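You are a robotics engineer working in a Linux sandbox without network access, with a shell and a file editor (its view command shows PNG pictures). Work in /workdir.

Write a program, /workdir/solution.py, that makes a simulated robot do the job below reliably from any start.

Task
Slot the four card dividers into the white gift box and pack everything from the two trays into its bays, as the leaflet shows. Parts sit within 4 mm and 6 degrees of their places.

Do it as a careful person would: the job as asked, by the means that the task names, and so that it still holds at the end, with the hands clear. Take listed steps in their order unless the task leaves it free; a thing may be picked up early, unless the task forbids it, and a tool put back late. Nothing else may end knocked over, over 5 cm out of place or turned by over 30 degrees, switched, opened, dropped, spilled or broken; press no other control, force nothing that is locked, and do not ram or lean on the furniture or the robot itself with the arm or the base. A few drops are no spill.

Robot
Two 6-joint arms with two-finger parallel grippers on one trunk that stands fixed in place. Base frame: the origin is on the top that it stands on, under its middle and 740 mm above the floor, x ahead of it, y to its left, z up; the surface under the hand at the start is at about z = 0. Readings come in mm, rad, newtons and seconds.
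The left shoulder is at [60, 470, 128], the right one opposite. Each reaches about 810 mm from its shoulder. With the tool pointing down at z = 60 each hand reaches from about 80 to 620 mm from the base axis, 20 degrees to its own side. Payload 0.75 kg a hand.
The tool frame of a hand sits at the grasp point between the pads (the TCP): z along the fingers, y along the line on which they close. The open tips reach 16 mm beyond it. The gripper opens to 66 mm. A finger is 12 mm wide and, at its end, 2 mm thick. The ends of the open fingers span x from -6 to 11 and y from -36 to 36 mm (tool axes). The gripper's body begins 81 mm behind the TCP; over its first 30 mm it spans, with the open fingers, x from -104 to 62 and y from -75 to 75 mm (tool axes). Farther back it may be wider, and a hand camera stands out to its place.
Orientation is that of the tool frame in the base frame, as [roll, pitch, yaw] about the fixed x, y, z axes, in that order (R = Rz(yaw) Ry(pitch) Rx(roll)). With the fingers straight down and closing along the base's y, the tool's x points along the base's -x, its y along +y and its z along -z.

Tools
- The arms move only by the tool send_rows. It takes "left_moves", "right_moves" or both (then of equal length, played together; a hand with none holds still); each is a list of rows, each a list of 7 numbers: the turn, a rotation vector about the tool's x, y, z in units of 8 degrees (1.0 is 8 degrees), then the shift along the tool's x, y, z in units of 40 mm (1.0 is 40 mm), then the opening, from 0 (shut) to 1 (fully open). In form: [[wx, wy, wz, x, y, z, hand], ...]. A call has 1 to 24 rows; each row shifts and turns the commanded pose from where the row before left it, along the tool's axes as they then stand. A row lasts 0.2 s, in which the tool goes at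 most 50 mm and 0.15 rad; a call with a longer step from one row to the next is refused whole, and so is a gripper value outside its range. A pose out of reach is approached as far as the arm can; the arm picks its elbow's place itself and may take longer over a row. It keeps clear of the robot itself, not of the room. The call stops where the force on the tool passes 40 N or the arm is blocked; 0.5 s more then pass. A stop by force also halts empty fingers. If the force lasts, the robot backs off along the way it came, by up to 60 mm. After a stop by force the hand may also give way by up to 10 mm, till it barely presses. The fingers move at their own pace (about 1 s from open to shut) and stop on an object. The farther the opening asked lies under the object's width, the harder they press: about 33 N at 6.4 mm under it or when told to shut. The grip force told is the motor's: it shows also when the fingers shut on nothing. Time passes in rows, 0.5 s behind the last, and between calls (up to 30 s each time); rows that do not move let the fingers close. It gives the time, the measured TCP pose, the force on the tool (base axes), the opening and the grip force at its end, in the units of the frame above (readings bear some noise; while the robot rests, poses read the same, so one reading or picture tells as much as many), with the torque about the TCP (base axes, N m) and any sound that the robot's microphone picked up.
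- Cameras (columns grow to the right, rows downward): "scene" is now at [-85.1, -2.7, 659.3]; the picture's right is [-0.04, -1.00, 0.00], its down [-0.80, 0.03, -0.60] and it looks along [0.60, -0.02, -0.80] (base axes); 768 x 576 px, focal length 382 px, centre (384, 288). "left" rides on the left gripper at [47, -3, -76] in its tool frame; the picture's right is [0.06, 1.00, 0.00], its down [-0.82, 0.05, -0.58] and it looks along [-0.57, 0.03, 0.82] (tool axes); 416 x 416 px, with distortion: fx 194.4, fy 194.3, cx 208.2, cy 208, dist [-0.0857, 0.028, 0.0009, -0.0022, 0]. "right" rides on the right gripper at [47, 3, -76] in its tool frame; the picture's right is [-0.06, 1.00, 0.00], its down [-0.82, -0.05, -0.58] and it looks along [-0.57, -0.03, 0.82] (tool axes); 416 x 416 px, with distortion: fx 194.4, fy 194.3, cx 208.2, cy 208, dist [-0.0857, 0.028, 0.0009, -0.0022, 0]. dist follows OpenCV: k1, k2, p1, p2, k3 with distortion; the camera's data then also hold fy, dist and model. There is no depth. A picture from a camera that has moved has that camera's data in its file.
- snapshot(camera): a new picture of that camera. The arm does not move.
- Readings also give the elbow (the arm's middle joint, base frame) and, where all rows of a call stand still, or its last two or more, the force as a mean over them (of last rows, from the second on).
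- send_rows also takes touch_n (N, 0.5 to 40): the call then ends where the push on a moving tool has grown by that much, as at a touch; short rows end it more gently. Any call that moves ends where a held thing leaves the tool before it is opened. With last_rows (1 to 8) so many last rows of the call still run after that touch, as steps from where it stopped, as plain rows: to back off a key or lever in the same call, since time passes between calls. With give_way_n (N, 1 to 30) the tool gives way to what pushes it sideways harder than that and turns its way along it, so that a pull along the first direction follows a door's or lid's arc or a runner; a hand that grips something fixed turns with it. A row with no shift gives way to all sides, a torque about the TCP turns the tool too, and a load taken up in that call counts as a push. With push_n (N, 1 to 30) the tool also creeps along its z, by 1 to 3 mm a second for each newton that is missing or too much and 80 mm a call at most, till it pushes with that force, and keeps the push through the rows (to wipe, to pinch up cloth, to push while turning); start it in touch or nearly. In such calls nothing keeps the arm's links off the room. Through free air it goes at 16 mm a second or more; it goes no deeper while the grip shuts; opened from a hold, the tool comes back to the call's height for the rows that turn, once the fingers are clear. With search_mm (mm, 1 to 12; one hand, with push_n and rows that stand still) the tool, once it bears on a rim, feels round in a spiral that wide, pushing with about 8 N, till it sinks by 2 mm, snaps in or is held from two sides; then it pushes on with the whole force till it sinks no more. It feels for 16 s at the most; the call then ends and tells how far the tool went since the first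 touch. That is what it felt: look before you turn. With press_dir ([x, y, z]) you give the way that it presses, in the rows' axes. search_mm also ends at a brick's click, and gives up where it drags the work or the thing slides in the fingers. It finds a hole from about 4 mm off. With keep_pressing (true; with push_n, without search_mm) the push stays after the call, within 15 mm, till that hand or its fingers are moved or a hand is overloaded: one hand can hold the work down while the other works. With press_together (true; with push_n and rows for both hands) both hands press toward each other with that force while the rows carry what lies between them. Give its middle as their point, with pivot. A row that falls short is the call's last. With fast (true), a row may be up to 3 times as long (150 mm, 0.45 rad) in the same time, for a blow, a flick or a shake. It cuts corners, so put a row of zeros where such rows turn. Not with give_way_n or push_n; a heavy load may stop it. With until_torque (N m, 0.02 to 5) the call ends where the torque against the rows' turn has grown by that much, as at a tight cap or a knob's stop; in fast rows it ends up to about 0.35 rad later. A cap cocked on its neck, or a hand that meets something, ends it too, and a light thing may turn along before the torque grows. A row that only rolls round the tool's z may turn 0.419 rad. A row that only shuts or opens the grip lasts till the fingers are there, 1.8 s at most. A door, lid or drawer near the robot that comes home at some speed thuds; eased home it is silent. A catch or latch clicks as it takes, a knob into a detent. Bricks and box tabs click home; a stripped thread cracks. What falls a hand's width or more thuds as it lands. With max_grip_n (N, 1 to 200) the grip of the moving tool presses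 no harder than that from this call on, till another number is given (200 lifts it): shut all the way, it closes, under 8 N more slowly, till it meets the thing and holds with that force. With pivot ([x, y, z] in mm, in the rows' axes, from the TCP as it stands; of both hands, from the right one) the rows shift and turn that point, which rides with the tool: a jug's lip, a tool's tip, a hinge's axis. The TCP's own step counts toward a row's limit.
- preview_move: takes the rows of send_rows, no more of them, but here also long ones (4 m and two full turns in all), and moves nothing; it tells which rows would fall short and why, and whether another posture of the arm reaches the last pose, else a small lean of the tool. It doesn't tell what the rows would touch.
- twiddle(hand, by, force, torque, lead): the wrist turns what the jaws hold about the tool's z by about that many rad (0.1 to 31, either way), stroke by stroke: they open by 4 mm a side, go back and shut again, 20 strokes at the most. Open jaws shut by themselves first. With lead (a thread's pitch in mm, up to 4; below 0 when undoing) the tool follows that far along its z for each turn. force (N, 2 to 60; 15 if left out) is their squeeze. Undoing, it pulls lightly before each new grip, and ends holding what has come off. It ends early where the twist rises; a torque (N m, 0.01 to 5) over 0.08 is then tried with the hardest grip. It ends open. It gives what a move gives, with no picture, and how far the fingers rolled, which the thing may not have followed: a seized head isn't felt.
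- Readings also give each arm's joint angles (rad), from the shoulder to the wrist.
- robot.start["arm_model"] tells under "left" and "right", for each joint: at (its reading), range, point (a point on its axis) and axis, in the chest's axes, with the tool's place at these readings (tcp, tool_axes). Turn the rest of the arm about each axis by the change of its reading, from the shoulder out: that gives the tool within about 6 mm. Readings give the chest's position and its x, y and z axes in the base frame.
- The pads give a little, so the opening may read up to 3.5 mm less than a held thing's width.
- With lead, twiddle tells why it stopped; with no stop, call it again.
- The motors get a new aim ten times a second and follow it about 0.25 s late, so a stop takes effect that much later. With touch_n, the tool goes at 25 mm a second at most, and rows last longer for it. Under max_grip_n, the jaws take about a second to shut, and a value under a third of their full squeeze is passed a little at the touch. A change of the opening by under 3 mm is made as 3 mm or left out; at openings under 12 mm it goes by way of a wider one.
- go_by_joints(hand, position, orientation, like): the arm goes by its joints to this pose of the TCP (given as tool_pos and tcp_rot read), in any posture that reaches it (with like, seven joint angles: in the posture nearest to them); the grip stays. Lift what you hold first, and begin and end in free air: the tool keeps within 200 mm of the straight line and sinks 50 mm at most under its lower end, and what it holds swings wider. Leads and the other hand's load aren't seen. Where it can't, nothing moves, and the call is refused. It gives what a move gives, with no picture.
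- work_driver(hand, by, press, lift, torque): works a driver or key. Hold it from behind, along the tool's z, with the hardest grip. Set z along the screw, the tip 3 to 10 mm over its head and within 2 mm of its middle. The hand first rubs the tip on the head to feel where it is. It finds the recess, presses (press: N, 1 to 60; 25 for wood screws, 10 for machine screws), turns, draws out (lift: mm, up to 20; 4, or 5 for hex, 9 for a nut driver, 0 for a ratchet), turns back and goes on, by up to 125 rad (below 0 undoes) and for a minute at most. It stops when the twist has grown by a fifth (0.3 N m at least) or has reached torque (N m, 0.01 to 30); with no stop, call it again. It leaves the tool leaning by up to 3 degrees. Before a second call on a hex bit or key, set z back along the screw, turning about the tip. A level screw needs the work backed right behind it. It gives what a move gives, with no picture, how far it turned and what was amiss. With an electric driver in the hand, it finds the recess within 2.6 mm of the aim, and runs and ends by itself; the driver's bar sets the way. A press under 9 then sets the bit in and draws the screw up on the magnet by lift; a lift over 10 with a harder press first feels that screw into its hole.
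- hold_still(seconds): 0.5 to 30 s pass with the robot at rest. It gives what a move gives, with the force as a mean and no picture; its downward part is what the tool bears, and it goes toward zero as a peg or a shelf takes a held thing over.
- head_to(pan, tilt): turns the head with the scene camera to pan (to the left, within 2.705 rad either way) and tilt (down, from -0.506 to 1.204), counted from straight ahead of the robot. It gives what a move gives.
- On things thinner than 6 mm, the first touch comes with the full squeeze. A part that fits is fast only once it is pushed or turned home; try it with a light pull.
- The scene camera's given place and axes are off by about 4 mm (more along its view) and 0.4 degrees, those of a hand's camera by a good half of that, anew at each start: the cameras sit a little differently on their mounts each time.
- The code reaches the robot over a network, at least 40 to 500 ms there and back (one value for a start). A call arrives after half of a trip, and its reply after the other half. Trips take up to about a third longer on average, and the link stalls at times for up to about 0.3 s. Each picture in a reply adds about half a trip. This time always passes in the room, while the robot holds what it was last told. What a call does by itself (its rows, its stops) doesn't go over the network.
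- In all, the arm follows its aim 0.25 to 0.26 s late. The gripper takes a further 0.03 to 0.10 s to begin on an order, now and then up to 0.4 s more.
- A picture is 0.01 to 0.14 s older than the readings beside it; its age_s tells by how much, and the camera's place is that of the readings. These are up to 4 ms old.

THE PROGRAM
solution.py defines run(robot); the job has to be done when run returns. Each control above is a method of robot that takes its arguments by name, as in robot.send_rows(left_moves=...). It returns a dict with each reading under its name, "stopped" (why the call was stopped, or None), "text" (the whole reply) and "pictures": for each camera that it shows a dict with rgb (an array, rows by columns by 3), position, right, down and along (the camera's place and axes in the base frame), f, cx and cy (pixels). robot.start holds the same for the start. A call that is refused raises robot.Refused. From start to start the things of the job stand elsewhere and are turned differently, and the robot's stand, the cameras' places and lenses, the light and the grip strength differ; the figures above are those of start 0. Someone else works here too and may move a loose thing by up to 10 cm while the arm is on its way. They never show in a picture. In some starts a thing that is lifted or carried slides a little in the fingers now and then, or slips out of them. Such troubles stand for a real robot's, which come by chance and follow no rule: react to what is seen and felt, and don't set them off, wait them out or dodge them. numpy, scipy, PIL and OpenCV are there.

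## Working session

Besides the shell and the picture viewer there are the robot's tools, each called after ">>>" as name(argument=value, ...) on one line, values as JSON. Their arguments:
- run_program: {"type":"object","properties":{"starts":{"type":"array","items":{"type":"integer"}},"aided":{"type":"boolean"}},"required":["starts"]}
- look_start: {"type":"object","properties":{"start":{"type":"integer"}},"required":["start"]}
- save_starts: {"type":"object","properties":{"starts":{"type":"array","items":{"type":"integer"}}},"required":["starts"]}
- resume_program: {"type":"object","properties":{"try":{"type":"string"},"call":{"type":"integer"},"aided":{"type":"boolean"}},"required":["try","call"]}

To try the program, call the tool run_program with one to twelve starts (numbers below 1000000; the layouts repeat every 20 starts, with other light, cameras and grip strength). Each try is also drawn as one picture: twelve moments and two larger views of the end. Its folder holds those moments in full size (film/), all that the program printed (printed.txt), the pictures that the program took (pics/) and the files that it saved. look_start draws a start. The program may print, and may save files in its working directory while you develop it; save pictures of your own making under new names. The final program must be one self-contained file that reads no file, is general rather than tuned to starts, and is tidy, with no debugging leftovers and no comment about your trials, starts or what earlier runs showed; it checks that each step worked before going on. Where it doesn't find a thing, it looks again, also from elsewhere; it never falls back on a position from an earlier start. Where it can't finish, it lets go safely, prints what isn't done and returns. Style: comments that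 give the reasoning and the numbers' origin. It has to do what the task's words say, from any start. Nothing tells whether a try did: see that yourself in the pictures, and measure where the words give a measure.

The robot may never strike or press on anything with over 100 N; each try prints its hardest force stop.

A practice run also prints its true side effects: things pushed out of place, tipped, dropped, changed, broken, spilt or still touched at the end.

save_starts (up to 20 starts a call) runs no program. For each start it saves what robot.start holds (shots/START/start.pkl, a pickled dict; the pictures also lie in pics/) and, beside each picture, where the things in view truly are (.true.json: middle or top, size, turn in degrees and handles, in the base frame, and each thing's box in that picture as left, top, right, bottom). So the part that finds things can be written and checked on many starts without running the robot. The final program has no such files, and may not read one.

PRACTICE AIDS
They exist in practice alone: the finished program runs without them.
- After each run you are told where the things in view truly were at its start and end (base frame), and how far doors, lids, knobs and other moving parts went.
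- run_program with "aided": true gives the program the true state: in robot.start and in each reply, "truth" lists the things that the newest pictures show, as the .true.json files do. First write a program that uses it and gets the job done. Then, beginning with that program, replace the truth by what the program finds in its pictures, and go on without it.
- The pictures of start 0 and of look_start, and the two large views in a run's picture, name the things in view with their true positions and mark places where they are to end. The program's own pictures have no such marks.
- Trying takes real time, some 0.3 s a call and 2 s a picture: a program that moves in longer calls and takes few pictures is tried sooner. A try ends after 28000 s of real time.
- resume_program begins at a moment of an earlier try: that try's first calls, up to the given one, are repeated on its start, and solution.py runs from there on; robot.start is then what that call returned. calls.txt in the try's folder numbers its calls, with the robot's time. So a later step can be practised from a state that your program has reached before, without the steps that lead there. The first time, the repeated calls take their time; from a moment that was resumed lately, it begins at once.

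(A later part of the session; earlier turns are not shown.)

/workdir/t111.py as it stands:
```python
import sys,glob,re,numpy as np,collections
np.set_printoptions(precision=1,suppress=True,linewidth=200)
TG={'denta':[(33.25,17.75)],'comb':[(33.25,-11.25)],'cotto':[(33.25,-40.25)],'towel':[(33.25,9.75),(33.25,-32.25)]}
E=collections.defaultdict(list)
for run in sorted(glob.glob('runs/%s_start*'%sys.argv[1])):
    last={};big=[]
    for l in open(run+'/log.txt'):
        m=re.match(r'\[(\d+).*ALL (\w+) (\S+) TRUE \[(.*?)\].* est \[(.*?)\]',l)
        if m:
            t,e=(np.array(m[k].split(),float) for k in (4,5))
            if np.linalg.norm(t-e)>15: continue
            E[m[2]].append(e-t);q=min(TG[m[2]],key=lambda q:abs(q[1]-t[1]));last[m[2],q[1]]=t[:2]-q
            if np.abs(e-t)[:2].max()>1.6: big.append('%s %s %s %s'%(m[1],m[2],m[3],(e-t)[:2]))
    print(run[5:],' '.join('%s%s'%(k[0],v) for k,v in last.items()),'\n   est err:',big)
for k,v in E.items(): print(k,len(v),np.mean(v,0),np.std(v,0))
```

```bash
cd /workdir; export OMP_NUM_THREADS=1 OPENBLAS_NUM_THREADS=1; python3 ev.py 053 2>&1 | tail -40; python3 t111.py 053 2>&1 | tail -40; grep -E "TROUBLE|ease towel" runs/053_start*/log.txt | head -30
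```

```text
053_start933 worst 2.3 ins(-2.2,-0.6) bot(-2.2,-0.7) chg(1.0,-2.0) chg(-0.9,-1.9) tube(-1.6,1.3) tube(-1.6,0.3) cab(0.1,-2.2)
053_start934 worst 2.8 ins(1.6,-0.7) bot(1.8,0.3) chg(-1.8,-1.3) chg(-1.7,-1.6) tube(-1.9,0.0) tube(-2.8,-0.1)
053_start935 worst 3.2 ins(2.6,-1.0) bot(2.2,-0.9) bot(2.9,-1.1)! chg(-1.0,-1.4) tube(-1.8,1.4) tube(-1.9,0.5)
053_start936 worst 2.7 sd(1.2,-1.2) chg(1.4,-1.1) tube(-2.6,-0.8) tea(-0.1,-1.7)
053_start937 worst 3.8 bot(1.4,-1.3 -3°) tube(-3.5,-1.4)!
053_start938 worst 2.4 tube(-1.6,0.3) tube(-1.8,-1.6) cab(2.0,0.5)
053_start940 worst 1.7 chg(1.4,-1.0) tea(-0.1,1.7)
053_start941 worst 2.3 chg(1.5,-1.2) tube(0.4,1.6) tube(-1.6,1.5)
053_start933 denta[-0.   0.1] cotto[-1.9 -0.9] comb[ 0.  -0.8] towel[-0.5  0.2] 
   est err: []
053_start934 denta[0.4 1.2] cotto[-1.1 -1. ] comb[-0.4  0.2] 
   est err: ['721 denta 0.82/97 [-4.6 -0.8]', '726 denta 0.84/116 [-5.  -0.9]', '1021 denta 0.82/45 [-0.1 -1.7]']
053_start935 denta[0.2 2.6] cotto[ 0.9 -0.5] comb[-0.5  1.6] 
   est err: ['897 comb 0.57/177 [-0.2 -2.2]', '1025 denta 0.76/62 [-1.3 -1.6]', '1025 cotto 0.79/88 [-1.6 -0.5]', '1028 denta 0.77/26 [-1.6 -2.1]', '1028 cotto 0.97/39 [-1.6 -0.6]', '1028 comb 0.64/39 [-0.9 -1.7]', '1030 denta 0.83/29 [-1.7 -2.4]', '1030 cotto 0.82/31 [-1.9 -0.6]', '1030 comb 0.80/46 [-1.  -1.8]', '1033 denta 0.82/73 [-0.7 -1.8]', '1077 comb 0.77/62 [ 0.  -2.6]', '1120 denta 0.13/16 [-0.4 -1.6]', '1120 comb 0.89/14 [ 0.1 -2.6]']
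053_start936 denta[0.6 1.4] cotto[ 0.9 -0.5] comb[-0.2 -0.7] towel[-0.2  0.3] 
   est err: ['835 denta 0.68/120 [-1.8 -0.3]', '1105 denta 0.80/83 [ 0.5 -2. ]', '1107 denta 0.56/46 [ 0.5 -2.5]', '1110 denta 0.70/73 [ 0.6 -1.7]']
053_start937 denta[-0.   1.4] cotto[-1.4 -0.5] comb[-0.8 -0.6] 
   est err: []
053_start938 denta[-0.8  1.4] cotto[-0.4 -1.5] comb[0.5 0.4] 
   est err: []
053_start940 denta[-1.4  0.9] cotto[-0.4 -1.6] comb[-0.9  0.2] 
   est err: ['1030 denta 0.51/45 [ 0.4 -1.9]']
053_start941 denta[-0.   1.6] cotto[-0.5 -0.4] comb[ 0.2 -0.3] towel[0.2 2.7] 
   est err: []
denta 147 [-0.3 -0.4 -0.4] [0.8 0.7 0.4]
cotto 112 [-0.1 -0.1 -0.6] [0.6 0.5 0.2]
comb 76 [-0.3 -0.5  0.1] [0.6 0.7 0.3]
towel 3 [-0.4 -0.2 -0.2] [0.6 0.6 0.1]
runs/053_start933/log.txt:[405 712s] TROUBLE the left arm was stopped: stopped in row 4 (left hand): the held thing left the tool; the commanded pose is now the measured one
runs/053_start937/log.txt:[629 1095s] TROUBLE the insert is not where it should be
runs/053_start937/log.txt:[1392 2397s] TROUBLE the right arm was stopped: stopped in row 6 (right hand): the held thing left the tool; the commanded pose is now the measured one
runs/053_start938/log.txt:[1463 2330s] TROUBLE the right arm was stopped: stopped in row 5 (right hand): the held thing left the tool; the commanded pose is now the measured one
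```

```bash
cd /workdir; grep -n -i "tube" src/*.py | head -60; cat ev.py | head -60; wc -l src/*.py
```

```text
src/c_things.py:57:TUBE_AXIS = pose(1.3, 0, 10.2, pitch=4.9)  # as it lies, it slopes down from the cap to the crimp
src/c_things.py:60:def tube_shape():
src/c_things.py:64:    return Shape([Solid(apply(TUBE_AXIS, cap), BLACK), Solid(apply(TUBE_AXIS, shoulder + crimp), WHITE)])
src/c_things.py:94:    'tube': tube_shape(),
src/c_things.py:121:    'tube': [Mark((-9, -4, 20), (-9, 4, 20), (-8, 0, 0.5))],                               # the bar code
src/f_world.py:293:        # What is held stands out from the rest, so less proves enough; but not the white tube over the white box.
src/f_world.py:294:        margin = 0.11 if thing.holder in self.arms and thing.kind != 'tube' else 0.18
src/h_survey.py:7:KIT = {'tube': (2, 0), 'charger': (2, 0), 'insert': (1, 0), 'dental kit': (1, 0), 'comb': (1, 0),
src/h_survey.py:12:# The axes of a thing that can point up when it has toppled. A tube can stand on its cap, or lie on its face.
src/h_survey.py:15:TUBE_OVER = TUBE_AXIS @ pose(roll=180) @ inv(TUBE_AXIS)
src/h_survey.py:18:           'tube': [tuple(TUBE_AXIS[:3, 0]), tuple(TUBE_OVER[2, :3])]}
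src/h_survey.py:35:    """Only a tube and a bottle have two different ends, and a whole tray is never turned far."""
src/h_survey.py:36:    return 180 if thing.kind in ('tube', 'bottle') else 30 if thing.kind in FURNITURE else 90
src/h_survey.py:228:    return max([T] + [T @ turn for turn in ([TUBE_OVER] if thing.kind == 'tube' else turns)], key=merit)
src/i_plan.py:30:def tube_grips():
src/i_plan.py:31:    """A tube is turned over by way of standing on its cap, and is then taken by its crimp to face about.
src/i_plan.py:34:        T = TUBE_AXIS @ pose(x, roll=roll) @ pose(pitch=pitch) @ pose(yaw=yaw)
src/i_plan.py:55:    'tube': grips([(-23, 0, 7.5), (-23, 0, 9.5)], 23.5, 10),
src/i_plan.py:70:    'tube': tube_grips(),
src/i_plan.py:79:# The cable is let go beside its place by what it drifts as it sinks flat, and a tube clear of the back ribs.
src/i_plan.py:80:OFFSETS = {'cable': (0, 1.5), 'tube': (-0.5, 0.5)}
src/i_plan.py:146:    # Of a tube, only the corners of the thin crimp come near the ribs.
src/i_plan.py:147:    for axis in np.eye(3)[int(thing.kind == 'tube'):2] if thing.kind not in SNUG else ():
src/i_plan.py:221:    # A tube would only roll under the fingers at its round end, and roll back.
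src/i_plan.py:222:    for spot in [middle + (10, 0, 0)] if thing.kind == 'tube' else spots:
src/k_job.py:12:    ('tube', BACK, BAYS[0], 0), ('tube', BACK, BAYS[1], 0),
src/k_job.py:99:    pack(rig, thing, place, packed, FAIR if kind in (*SNUG, *TALL, *UPPER, 'tube') else GOOD)
"""ev.py run : true end offsets from the targets (aided runs: last look's truth)"""
import sys,glob,pickle,numpy as np,re
T={'short divider':[(0,81.3),(0,34.3),(0,-56.8)],'long divider':[(-27.5,0)],'bottle insert':[(-60.75,-92.65)],'gift bottle':[(-60.75,-108.75),(-60.75,-76.55)],'spare battery':[(33.25,-108.2),(33.25,-76.2)],'travel charger':[(-60.75,104.9),(-60.75,57.8)],'cream gift tube':[(33.25,104.9),(33.25,57.8)],'coiled cable':[(-60.75,10)],'tea carton':[(-60.75,-32.5)]}
S={'short divider':'sd','long divider':'ld','bottle insert':'ins','gift bottle':'bot','spare battery':'bat','travel charger':'chg','cream gift tube':'tube','coiled cable':'cab','tea carton':'tea'}
def rep(name,things,yaw=None):
    b=[t for t in things if t[0]=='white gift box'][0]
    if yaw is None: yaw=np.mean([t[2]+(0 if t[0]=='short divider' else 90) for t in things if 'divider' in t[0] or t is b]+[b[2]+90]*2)
    a=np.radians(yaw);R=np.array([[np.cos(a),np.sin(a)],[-np.sin(a),np.cos(a)]]);out=[];worst=0
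    for n in T:
      for q in T[n]:
        c=[(R@(np.array(t[1][:2])-b[1][:2])-q,t) for t in things if t[0]==n]
        if not c: out.append(S[n]+' ?');continue
        d,t=min(c,key=lambda x:np.linalg.norm(x[0]));dy=(t[2]+(0 if n=='short divider' else 90)-yaw+90)%180-90
        e=np.linalg.norm(d);worst=max(worst,e)
        if e>1.5 or abs(dy)>2.5 and S[n]!='bot': out.append('%s(%.1f,%.1f%s)%s'%(S[n],*d,' %d°'%round(dy) if abs(dy)>2.5 else '','!!' if e>4 else '!' if e>3 else ''))
    print(name,'worst %.1f'%worst,' '.join(out))
if __name__=='__main__':
  for run in sorted(glob.glob('runs/%s_start*'%sys.argv[1]),key=lambda s:int(s.split('start')[1])):
    f=sorted(glob.glob(run+'/look*.npz'))[-1];d=pickle.loads(np.load(f)['d'].tobytes());tr=d['truth']
    if not tr: continue
    tr=tr['things'] if isinstance(tr,dict) else tr
    L=[t for t in d['after']['things'] if t['kind']=='box'][0]['local']
    rep(run[5:],[(t['name'],np.array(t['centre']),t['yaw']) for t in tr],np.degrees(np.arctan2(L[1,0],L[0,0])))
   269 src/a_geom.py
   175 src/b_view.py
   128 src/c_things.py
   217 src/d_arm.py
   128 src/e_find.py
   324 src/f_world.py
   158 src/g_rig.py
   292 src/h_survey.py
   338 src/i_plan.py
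   334 src/j_skills.py
   155 src/k_job.py
  2518 total
```

```bash
cd /workdir; grep -n -i "tube" runs/053_start937/log.txt | cut -c1-220 | head -50; sed -n 60,155p src/k_job.py
```

```text
270:[359 622s] == take tube right [ 417.8 -257.8   17. ] grip [-25.2   0.   23.3] [-0.3 -8.  -1.1] w 23.5
272:[364 642s]  follow tube 0.89/138 on 0.87 TRUE [ 121.5 -209.8   18.4] yaw -4 tilt 2 est [ 123.2 -209.9   17.4]
274:[367 646s]  follow tube 0.93/147 on 0.85 TRUE [ 121.5 -209.8   18.4] yaw -4 tilt 2 est [ 123.  -209.8   17.4]
276:[371 652s]  follow tube 0.92/153 on 0.81 TRUE [ 121.5 -209.8   18.4] yaw -4 tilt 2 est [ 122.9 -209.8   17.4]
281:[378 668s]  follow tube 0.53/188 on 0.80 TRUE [ 32.2 107.2 106.1] yaw 1 tilt 9 est [ 33.4 107.9 105.2]
285:[382 674s]  follow tube 0.57/195 on 0.79 TRUE [ 32.  104.3  85. ] yaw 0 tilt 9 est [ 33.6 104.5  84.5]
289:[387 681s]  follow tube 0.47/160 on 0.77 TRUE [ 32.5 104.2  56.1] yaw 0 tilt 8 est [ 33.5 104.4  54.7]
293:[390 684s]  follow tube 0.45/155 on 0.74 TRUE [ 31.8 104.2  49.1] yaw 0 tilt 8 est [ 32.3 104.5  47.7]
298:[397 694s]  follow tube 0.87/86 on 0.79 TRUE [ 30.8 105.2  18.1] yaw 0 tilt 2 est [ 30.8 105.1  17.8]
299:[397 694s] PLACED tube 0.87/86 [-2.8 -1.3 -0.   0.  -0.   0.6]
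300:[397 694s] == ease tube [-3.3  0.2 -0.   0.  -0.   0.6]
303:[402 709s]  follow tube 0.78/152 on 0.82 TRUE [ 30.7 105.3  18.1] yaw 0 tilt 2 est [ 31.3 105.2  17.7]
312:[423 743s]  follow tube 0.72/148 on 0.81 TRUE [ 30.6 104.3  18.2] yaw 0 tilt 2 est [ 31.5 104.5  17.8]
313:[423 743s] EASED tube 0.72/148 [-2.5 -0.4 -0.1 -0.  -0.4  0.5]
316:[423 743s] == take tube right [ 417.  -322.1   17.5] grip [-23.    0.   23.5] [-0.4  0.1 -1.2] w 23.5
318:[428 757s]  follow tube 0.90/138 on 0.81 TRUE [ 116.2 -274.8   19. ] yaw -4 tilt 2 est [ 117.9 -276.    18.4]
320:[432 762s]  follow tube 0.87/151 on 0.79 TRUE [ 116.2 -274.8   19. ] yaw -4 tilt 2 est [ 117.9 -276.1   18.4]
322:[437 770s]  follow tube 0.85/158 on 0.75 TRUE [ 116.2 -274.8   19. ] yaw -4 tilt 2 est [ 117.9 -276.1   18.3]
327:[444 785s]  follow tube 0.44/185 on 0.85 TRUE [ 36.3  58.9 107.3] yaw 0 tilt 1 est [ 36.9  58.4 107.7]
331:[449 792s]  follow tube 0.38/197 on 0.81 TRUE [32.4 59.1 84.3] yaw 0 tilt 1 est [33.5 58.4 83.8]
335:[455 801s]  follow tube 0.46/198 on 0.78 TRUE [32.6 59.1 56.3] yaw 0 tilt 1 est [33.1 58.1 56.1]
339:[459 807s]  follow tube 0.42/159 on 0.72 TRUE [33.7 58.  34.3] yaw 0 tilt 1 est [33.8 57.7 33.4]
344:[466 816s]  follow tube 0.79/120 on 0.81 TRUE [32.7 58.1 18.3] yaw 0 tilt 2 est [32.9 58.5 17.9]
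345:[466 816s] PLACED tube 0.79/120 [-0.7  0.2  0.  -0.   0.1  1.2]
794:[1054 1847s] == ease tube [-3.2 -0.7 -0.6  0.1 -0.5  1. ]
797:[1059 1860s]  follow tube 0.71/152 on 0.79 TRUE [ 30.  104.5  18.7] yaw 0 tilt 2 est [ 31.3 104.5  17.3]
808:[1080 1899s]  follow tube 0.73/149 on 0.79 TRUE [ 29.8 103.5  18.7] yaw 0 tilt 2 est [ 31.2 103.8  17.8]
812:[1080 1899s] EASED tube 0.73/149 [-2.8 -1.1 -0.  -0.  -0.4  0.5]
1115:[1471 2530s] == ease tube [-3.7 -1.3 -0.2 -0.1 -0.6  1.1]
1118:[1476 2543s]  follow tube 0.78/147 on 0.79 TRUE [ 29.9 103.5  18.6] yaw 0 tilt 2 est [ 30.9 103.8  17.7]
1130:[1499 2581s]  follow tube 0.74/154 on 0.79 TRUE [ 29.9 103.5  18.6] yaw 0 tilt 2 est [ 31.3 104.1  17.8]
1131:[1499 2581s] EASED tube 0.74/154 [-2.8 -0.8 -0.1  0.  -0.3  0.5]
1136:[1504 2595s] FINAL tube [32.2 58.4  3.8  0.  -0.4  1.2] 0.88
1137:[1504 2595s] FINAL tube [ 30.4 104.1   3.9   0.   -0.3   0.6] 0.88
    if not lies_within(thing, place, 25):
        clear = clearing(world, thing)
        thing.lost = clear is not None and ease(rig, thing, clear)
    elif easy and ease(rig, thing, goal):
        return
    raise Trouble('no hand can take the %s to its place' % thing.kind)


def pack(rig, thing, place, packed, leeway):
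    """Bring a thing to its place. After any trouble, take stock again and go on from how things then stand.

    The leeway, in mm, widens toward 5 with each correction, so that a slight misfit in the pictures can't prolong it.
    """
    trouble = None
    for _ in range(22):
        try:
            if trouble:
                withdraw(rig)
                review(rig)
                set_aside(rig, thing)
            trouble = None
            if lies_within(thing, place, leeway):
                return
            leeway += (5 - leeway) / 6 * lies_within(thing, place, 9)
            advance(rig, thing, place, packed)
        except Trouble as news:
            trouble = news
    if not lies_within(thing, place, 9):
        raise trouble or Trouble('the %s does not stay in its place' % thing.kind)


def pack_step(rig, step, packed):
    """Pack the nearest thing that is left of a step's kind, and set right what that has nudged."""
    world, (kind, x, y, z) = rig.world, step
    place = Place(world.box, pose(x, y, FLOOR + z))
    left = [thing for thing in world.of_kind(kind) if thing not in packed]
    if not left:
        raise Trouble('no %s was found' % kind)
    thing = min(left, key=lambda thing: apart(thing.pose, world.box.pose)[0])
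    pack(rig, thing, place, packed, FAIR if kind in (*SNUG, *TALL, *UPPER, 'tube') else GOOD)
    packed[thing] = place
    for other in neighbours(world, thing, place.pose):
        other.covered |= other.shape.high[2] <= z
    for other in beside(world, thing, place, packed):
        pack(rig, other, packed[other], packed, FAIR)


def look_over(rig, packed):
    """Look into the box from both hands, and set right what has shifted and can still be got at."""
    world = rig.world
    in_sight = [thing for thing in packed if not thing.covered]
    for thing in in_sight:
        world.loosen(thing.at, resting(thing.shape, thing.pose, 0.7, 0.4))
    for arm in rig.arms:
        rig.park(rig.other(arm))
        for x, y in ((BACK, 50), (FRONT, 20)):
            rig.travel(arm, viewpoint(arm, apply(world.box.pose, (x, arm.sign * y, 30)), 0, 0, 230))
            rig.follow([arm], world.box)
    for thing in in_sight:
        if thing.kind not in SNUG:
            pack(rig, thing, packed[thing], packed, FAIR + 0.5)


def finish(rig):
    """Put down what is still held, and take the hands away."""
    withdraw(rig)
    for arm in rig.arms:
        thing = rig.held(arm)
        if thing is not None:
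            T = last_resort(rig.world, thing).pose @ inv(thing.local)
            rig.travel(arm, raised(T, 20))
            rig.creep(arm, T)
            rig.fingers(arm, OPEN)
            rig.world.hand_over(thing, None)
        rig.park(arm)


def run(robot):
    rig, packed = Rig(robot), {}
    try:
        take_stock(rig)
        for step in PACKING:
            if step[3] and not any(thing.covered for thing in packed):  # the last chance for the lower layer
                look_over(rig, packed)
            pack_step(rig, step, packed)
        look_over(rig, packed)
    except Trouble as trouble:
        left = ', '.join(step[0] for step in PACKING[len(packed):])
        print('Stopped: %s. Not packed: %s.' % (trouble, left or 'nothing'))
    try:
        finish(rig)
    except Trouble as trouble:
        print('The hands could not be taken away: %s.' % trouble)
    for thing, place in packed.items():
        if not lies_within(thing, place, 4):
            print('The %s does not seem to sit exactly in its place.' % thing.kind)
```

```bash
cd /workdir; cat src/j_skills.py
```

```text
# ----------------------------------------------------------------------------
# Taking and putting
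# ----------------------------------------------------------------------------
def holds(arm, thing):
    """The pads give a little, so the opening reads somewhat less than the thing's width."""
    return max(thing.grip.width - 6, 0.6) < arm.width < thing.grip.width + 4


def check_hold(arm, thing):
    if not holds(arm, thing):
        raise Trouble('the %s is not in the hand' % thing.kind)


def seat_in_hand(world, arm, thing, grip):
    """The pads centre a thing and turn it parallel to them; along them it stays as it lay."""
    world.hand_over(thing, arm)
    world.loosen(thing.at, seen_from(thing.local, np.eye(4), spread((0.3, 3, 0.3), (2, 0.3, 3))))
    squared = [1, 3, 5]
    noise = spread(0.3, (0.35, 0, 0.3 if thing.kind in DIVIDERS else 0.7))[squared][:, squared]
    design = adjoint(thing.local) @ world.block(thing.at)
    world.learn(design[squared], -step_of(thing.local @ grip.tool)[squared], noise)


def take(rig, arm, thing, grip):
    """Come down on a thing in stages, making sure at each that it is still there, and lift it."""
    world, planned = rig.world, thing.pose
    slotted = thing.kind in SNUG and thing.rides_on(world.box) and lowest(*thing.body) < FLOOR + 10

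    def tool(height=0.0):
        return backed_off(levelled(thing) @ grip.tool, height)

    def check(least):
        if slotted:
            return rig.follow([arm], thing)
        world.loosen(thing.at, resting(thing.shape, thing.pose, 0.7, 0.5, 0.1, 0.7))
        rig.follow([arm], thing, resting(thing.shape, thing.pose, 8, 6, 1, 1), least=least)
        if apart(thing.pose, planned)[0] > 6:
            world.hand_over(thing, None)  # it stays where it was seen, even if its tray has moved too
            thing.lost = True
            raise Trouble('the %s has moved' % thing.kind)

    overview = View(rig.overview())
    rig.travel(arm, tool(next((height for height in (50, 70) if room(world, thing, tool(height), OPEN + 10) >= 6), 90)))
    check(0.28)
    if thing.points == 0 and not slotted:
        thing.lost = True
        raise Trouble('the %s is not to be seen' % thing.kind)
    thing.before = overview, thing.pose
    # The insert's holes leave the fingers less room than is seen from outside.
    extras = (10,) if thing.kind == 'insert' else (24, 18, 12)
    extra = next((extra for extra in extras if room(world, thing, tool(), min(OPEN, grip.width + extra)) > 2), 6)
    rig.fingers(arm, grip.width + extra)
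    depth = apply(thing.pose, thing.shape.corners)[:, 2].max() - apply(tool(), FINGERTIPS)[:, 2].min()
    rig.creep(arm, tool(depth + 6), 20, backed_off)
    check(0.25)
    if rig.creep(arm, tool(-grip.sink), 8, backed_off) > 2.5 + grip.sink:
        raise Trouble('the fingers met something above the %s' % thing.kind)
    check(0.15 / thing.tried[arm, grip])  # from this close a thing may show hardly an edge, however often it is tried
    thing.grip = grip
    rig.fingers(arm, 0, grip.force)
    for _ in range(5):  # fingertips that press on the table stick there, till the hand eases up
        if grip.sink and arm.width > grip.width + 1:
            rig.move(arm, [raised(arm.pose, 0.3)])
            rig.fingers(arm, 0)
    check_hold(arm, thing)
    seat_in_hand(world, arm, thing, grip)
    start = arm.pose
    rig.move(arm, [raised(start, 15)], pace=4)
    rig.move(arm, [raised(start, 50)], pace=15)
    check_hold(arm, thing)


def watch_point(rig, arm, T, thing, target):
    """The pose from which the free hand best tells the height of a thing at a target, while the other hand is at T."""
    world, free = rig.world, rig.other(arm)
    working = hand_bodies(T, arm.width) + hand_bodies(raised(T, 60), arm.width)
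    bodies = [(thing.shape, target)] + world.bodies(thing) + working[:4]
    view, best = View(rig.robot.start['pictures'][free.side]), (0, None)
    for yaw, pitch in itertools.product((30, 60, 90), (-25, -45)):
        for distance in range(220, 460, 30):
            X = viewpoint(free, apply(target, thing.shape.middle), -free.sign * yaw, pitch, distance)
            hand = hand_bodies(X, OPEN)
            if reaches(free, X, 0) and apply(X, FINGERTIPS)[:, 2].min() > 105 and gap(hand, working, 30) >= 30:
                view.T = X @ free.mount
                by_height = Outline(view, bodies + hand, [0]).motion(view, bodies)[0][:, 2]
                best = max(best, (np.abs(by_height).sum(), X), key=lambda item: item[0])
                break
    return best[1]


def watchers(rig, arm, T, thing, target):
    """One camera can't tell depth, so the free hand comes to watch from the side. Gives the hands that look."""
    X = watch_point(rig, arm, T, thing, target)
    if X is None:
        return [arm]
    rig.travel(rig.other(arm), X)
    return [rig.other(arm), arm]


def draw_out(rig, arm):
    """Lift the fingers slowly out from between things, and open them when they are clear."""
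    start = arm.pose
    rig.move(arm, [raised(start, 20)], pace=5)
    rig.move(arm, [rig.above(arm, raised(start, 45), RIM + 35)], pace=20)
    rig.fingers(arm, OPEN)


# The stops on the way down into the box: the height of the thing's underside, and the sideways miss
# that is allowed there. A strict stop lies just above each edge that a thing could catch on (the rim
# at 62, ribs and dividers at 40, the insert at 34, the notches at 22), and a mere check 8 mm below it.
ANY = 99.0
SNUG_STOPS = [(68, 2.0), (57, ANY), (52, ANY), (43.5, 0.8), (32, ANY)]
STOPS = {'short divider': SNUG_STOPS, 'long divider': SNUG_STOPS + [(25.5, 1.2), (14, ANY)], 'insert': SNUG_STOPS,
         'bottle': [(72, 2.0), (50, ANY), (37.5, 0.8), (26, ANY)]}
LOOSE_STOPS = [(72, 2.0), (44, 1.5)]
# A divider is only 2 mm shorter than the box is wide. Turned a little, it passes the rim with 7 mm to
# spare, and the walls centre it as it is turned back. The insert passes the rim 3 mm off the wall.
ENTRIES = {'short divider': [pose(yaw=15), pose(yaw=-15)], 'long divider': [pose(yaw=12), pose(yaw=-12)],
           'insert': [pose(y=3)]}


class Delivery:
    """Lowering the held thing to a place and letting go of it."""

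    def __init__(self, rig, arm, place):
        self.rig, self.world, self.arm, self.place = rig, rig.world, arm, place
        self.thing, self.cameras = rig.held(arm), [arm]
        self.snug = self.thing.kind in SNUG and place.holder is not None
        self.entry = min(ENTRIES.get(self.thing.kind, [pose()]), key=self.effort) if self.snug else pose()
        self.plan()

    def effort(self, entry):
        T = raised(self.place.pose @ entry, RIM) @ inv(self.thing.local)
        return not reaches(self.arm, T, 8), strain(self.arm, T)

    def plan(self):
        """Choose the pose in which to let go, for the thing as it now sits in the fingers."""
        thing = self.thing
        self.seat = thing.local
        grip = Grip(inv(self.seat), thing.grip.width, thing.grip.force, 0)
        self.release = landing(self.world, self.arm, thing, grip, self.place.pose, 75, spare=0)[1]
        if self.release is None:
            raise Trouble('there is no room for the %s' % thing.kind)

    def bottom(self):
        return lowest(self.thing.shape, self.place.pose @ self.release)

    def aim(self, height):
        """The tool's pose for a height of the thing's underside."""
        T = self.place.pose @ between(pose(), self.entry, np.clip((height - 52) / 5, 0, 1))
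        if self.snug and self.thing.kind == 'bottle' and height > 20:
            # A bottle enters its hole wherever the insert stands, and then draws that along to its place.
            holes = [self.world.of_kind('insert')[0].pose @ pose(y=y) for y in HOLES]
            T = min(holes, key=lambda hole: apart(hole, self.place.pose)[0])
        return raised(T @ self.release, height - self.bottom()) @ inv(self.thing.local)

    def slide_since(self, seat):
        corners = self.thing.shape.corners
        return np.linalg.norm(apply(self.thing.local, corners) - apply(seat, corners), axis=1).max()

    def inspect(self):
        """Look at the thing and its place. The box is light and may have been nudged."""
        world, thing = self.world, self.thing
        check_hold(self.arm, thing)
        world.loosen(thing.at, in_fingers(thing, 0.1, 0.1))
        world.loosen(world.box.at, spread((0.5, 0.5, 0), (0, 0, 0.2)))
        self.rig.follow(self.cameras, thing, in_fingers(thing, 5, 6))

    def miss(self, height):
        """The largest sideways offset of the thing's corners from where they should be."""
        corners = apply(self.thing.local, self.thing.shape.corners)
        offsets = apply(self.arm.pose, corners) - apply(self.aim(height), corners)
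        return np.abs(offsets @ self.place.pose[:3, :2]).max()

    def approach(self):
        """Bring the thing over its place, and see whether it has slid in the fingers on the way."""
        rig, arm = self.rig, self.arm
        rig.travel(arm, within_reach(arm, self.aim(98 if self.place.holder else self.bottom() + 30)))
        if self.place.holder:
            T = self.aim(max(40, self.bottom()))
            self.cameras = watchers(rig, arm, T, self.thing, T @ self.thing.local)
        self.world.loosen(self.thing.at, in_fingers(self.thing, 0.6, 0.4))
        self.inspect()
        if self.slide_since(self.seat) > 2:
            self.plan()

    def lower(self):
        """Go from stop to stop. After a miss, rise a little and come down again; after a catch, go back."""
        stops = STOPS.get(self.thing.kind, LOOSE_STOPS) if self.place.holder else [(self.bottom() + 14, ANY)]
        last = (self.bottom() + 0.5, 1.2 if self.place.holder and self.thing.kind not in DIVIDERS else ANY)
        stops = [stop for stop in stops if stop[0] > last[0] + 6] + [last]
        at, misses, catches = 0, 0, 0
        while catches < (5 if self.snug else 3) and misses < 8:
            (height, play), seat = stops[at], self.thing.local
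            self.rig.creep(self.arm, self.aim(height), 5 if self.snug else 8)
            self.inspect()
            short = self.thing.middle[2] - apply(self.aim(height) @ self.thing.local, self.thing.shape.middle)[2]
            # Past its last edge a snug thing can't catch; if it stays short there, it is already on the floor.
            if short > 2.5 * (1 + catches * (self.snug and height == last[0])) or self.slide_since(seat) > 4:
                at, catches = max(0, at - 1), catches + 1
            elif self.miss(height) > play * (1 + misses / 4):
                misses += 1
            elif at + 1 < len(stops):
                at, misses = at + 1, 0
                continue
            else:
                return
            self.rig.move(self.arm, [within_reach(self.arm, self.aim(stops[at][0] + 8.5))], pace=4)
        raise Trouble('the %s does not go into its place' % self.thing.kind)

    def let_go(self):
        """Open a little, draw the fingers out, and see where the thing has come to rest."""
        rig, world, arm, thing = self.rig, self.world, self.arm, self.thing
        rig.fingers(arm, thing.grip.width + LET_GO + (20 if self.place.holder is None else 2 * (thing.grip.width < 10)))
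        doubt = resting(thing.shape, self.place.pose, *((0.5, 0.3, 0.2, 0.2) if self.snug else (2, 2, 0.3, 0.4)))
        perches = [between(thing.pose, self.place.pose, share) for share in (0, 0.4, 1)]
        world.put(thing, self.place.holder, self.place.local, doubt)
        draw_out(rig, arm)
        for other in neighbours(world, thing, thing.pose):
            world.loosen(other.at, resting(other.shape, other.pose, 1, 0.7))
        rig.follow(self.cameras, thing, resting(thing.shape, thing.pose, 4, 4, 0.3, 0.4), perches, 0.25)

    def run(self):
        self.approach()
        self.lower()
        self.let_go()


def ease(rig, thing, place):
    """Draw a thing toward a place close by, with the fingertips on its top. Tells whether a hand got there."""
    world = rig.world
    arm, tool = pressing(world, thing, place)
    if arm is None:
        return False
    rig.park(rig.other(arm))
    rig.travel(arm, rig.above(arm, thing.pose @ tool, RIM + 30))
    cameras = watchers(rig, arm, thing.pose @ tool, thing, thing.pose)
    world.loosen(thing.at, resting(thing.shape, thing.pose, 0.7, 0.5))
    rig.follow(cameras, thing, least=0.25)
    rig.fingers(arm, AJAR)
    rig.creep(arm, raised(thing.pose @ tool, 1), 8)
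    spot, turn = apply(tool, POINT), np.clip(yaw_of(place.pose @ inv(thing.pose)), -10, 10)
    share = 0.5 if thing.kind in UPPER else 1.0  # what it gains, the things under it lose
    went = rig.drag(arm, (apply(place.pose, spot) - apply(thing.pose, spot)) * (share, share, 0), share * turn)
    draw_out(rig, arm)
    # The fingertips may have slid, the thing may have turned about its other end, or it may still be caught up.
    drawn = shifted(thing.pose, went - 0.6 * unit(went))
    off = inv(place.pose) @ drawn
    T = place.pose @ pose(*off[:2, 3], 0, yaw_of(off))
    world.stand(thing, T, resting(thing.shape, T, 1.5, 1.5, 0.3, 0.4))
    world.loosen(world.box.at, spread((1, 1, 0), (0, 0, 0.4)))
    rig.follow(cameras, thing, resting(thing.shape, T, 4, 4, 0.3, 0.4), [drawn, place.pose], 0.25)
    return True


def deliver(rig, thing, places):
    """Put the held thing down at the first of some places that suits it as it sits in the hand, or else aside."""
    world = rig.world
    aside = stopovers(world, thing) + stopovers(world, thing, any_way_up=True) + [last_resort(world, thing)]
    for place in places + aside:
        try:
            delivery = Delivery(rig, thing.holder, place)
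        except Trouble:
            continue
        thing.tried[place.spot] += 1
        return delivery.run()
    raise Trouble('there is no room to put the %s down' % thing.kind)


def pass_across(rig, thing, meeting, goal):
    """Hold a divider out by its edges, for the other hand to take it by its faces."""
    world, giver, taker = rig.world, thing.holder, rig.other(thing.holder)
    rig.travel(giver, meeting.pose @ inv(thing.local))
    for place, grip in itertools.product([goal] + stopovers(world, thing), GRIPS[thing.kind]):
        T = thing.pose @ grip.tool
        if (reaches(taker, T, 0, 0) and gap(hand_bodies(T, 30), hand_bodies(giver.pose, OPEN)) > 5
                and landing(world, taker, thing, grip, place.pose, 10)[1] is not None):
            break
    else:
        raise Trouble('the other hand cannot take the %s over' % thing.kind)
    rig.travel(taker, T @ pose(z=-70))
    rig.fingers(taker, 30)
    for back in (30, 10, 0):
        world.loosen(thing.at, seen_from(thing.local, pose(z=TIP), spread(0.5, 1)))
        rig.follow([taker, giver], thing, in_fingers(thing, 5, 6))
        check_hold(giver, thing)
        rig.move(taker, [thing.pose @ grip.tool @ pose(z=-back)], pace=5)
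    rig.fingers(taker, 0, grip.force)
    rig.fingers(giver, OPEN)
    thing.grip = grip
    seat_in_hand(world, taker, thing, grip)
    rig.move(giver, [giver.pose @ pose(z=-60)], pace=10)
    rig.park(giver)
    check_hold(taker, thing)


def carry(rig, thing, goal):
    """One leg of a thing's way to its goal. Tells whether there is a way."""
    if thing.holder not in rig.arms:
        leg = route(rig.world, thing, goal)
        if leg is None:
            return False
        arm, grip, stop = leg
        thing.tried[arm, grip] += 1
        take(rig, arm, thing, grip)
        if lowest(thing.shape, stop.pose) > RIM:
            pass_across(rig, thing, stop, goal)
        else:
            goal = stop
    deliver(rig, thing, [goal])
    return True


def set_aside(rig, thing):
    """After a trouble, a fresh grip is the safest. Only an upright divider can't stand on the table for one."""
    if thing.holder in rig.arms and not (thing.kind in DIVIDERS and thing.grip in GRIPS[thing.kind]):
        deliver(rig, thing, [])


def withdraw(rig):
    """After a trouble: note what has slipped from the fingers, and lift both hands clear."""
    for arm in rig.arms:
        thing = rig.held(arm)
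        if thing is not None and not holds(arm, thing):
            rig.world.hand_over(thing, None)
            thing.lost, thing = True, None
        if thing is None and 0.6 < arm.width < OPEN - 2:
            rig.fingers(arm, max(arm.opening, arm.width + LET_GO))
        T = within_reach(arm, backed_off(arm.pose, 25 if thing is None else 0))
        rig.move(arm, [T, rig.above(arm, T, CLEAR)], pace=10)
        if thing is None and arm.opening < OPEN:
            rig.fingers(arm, OPEN)
```

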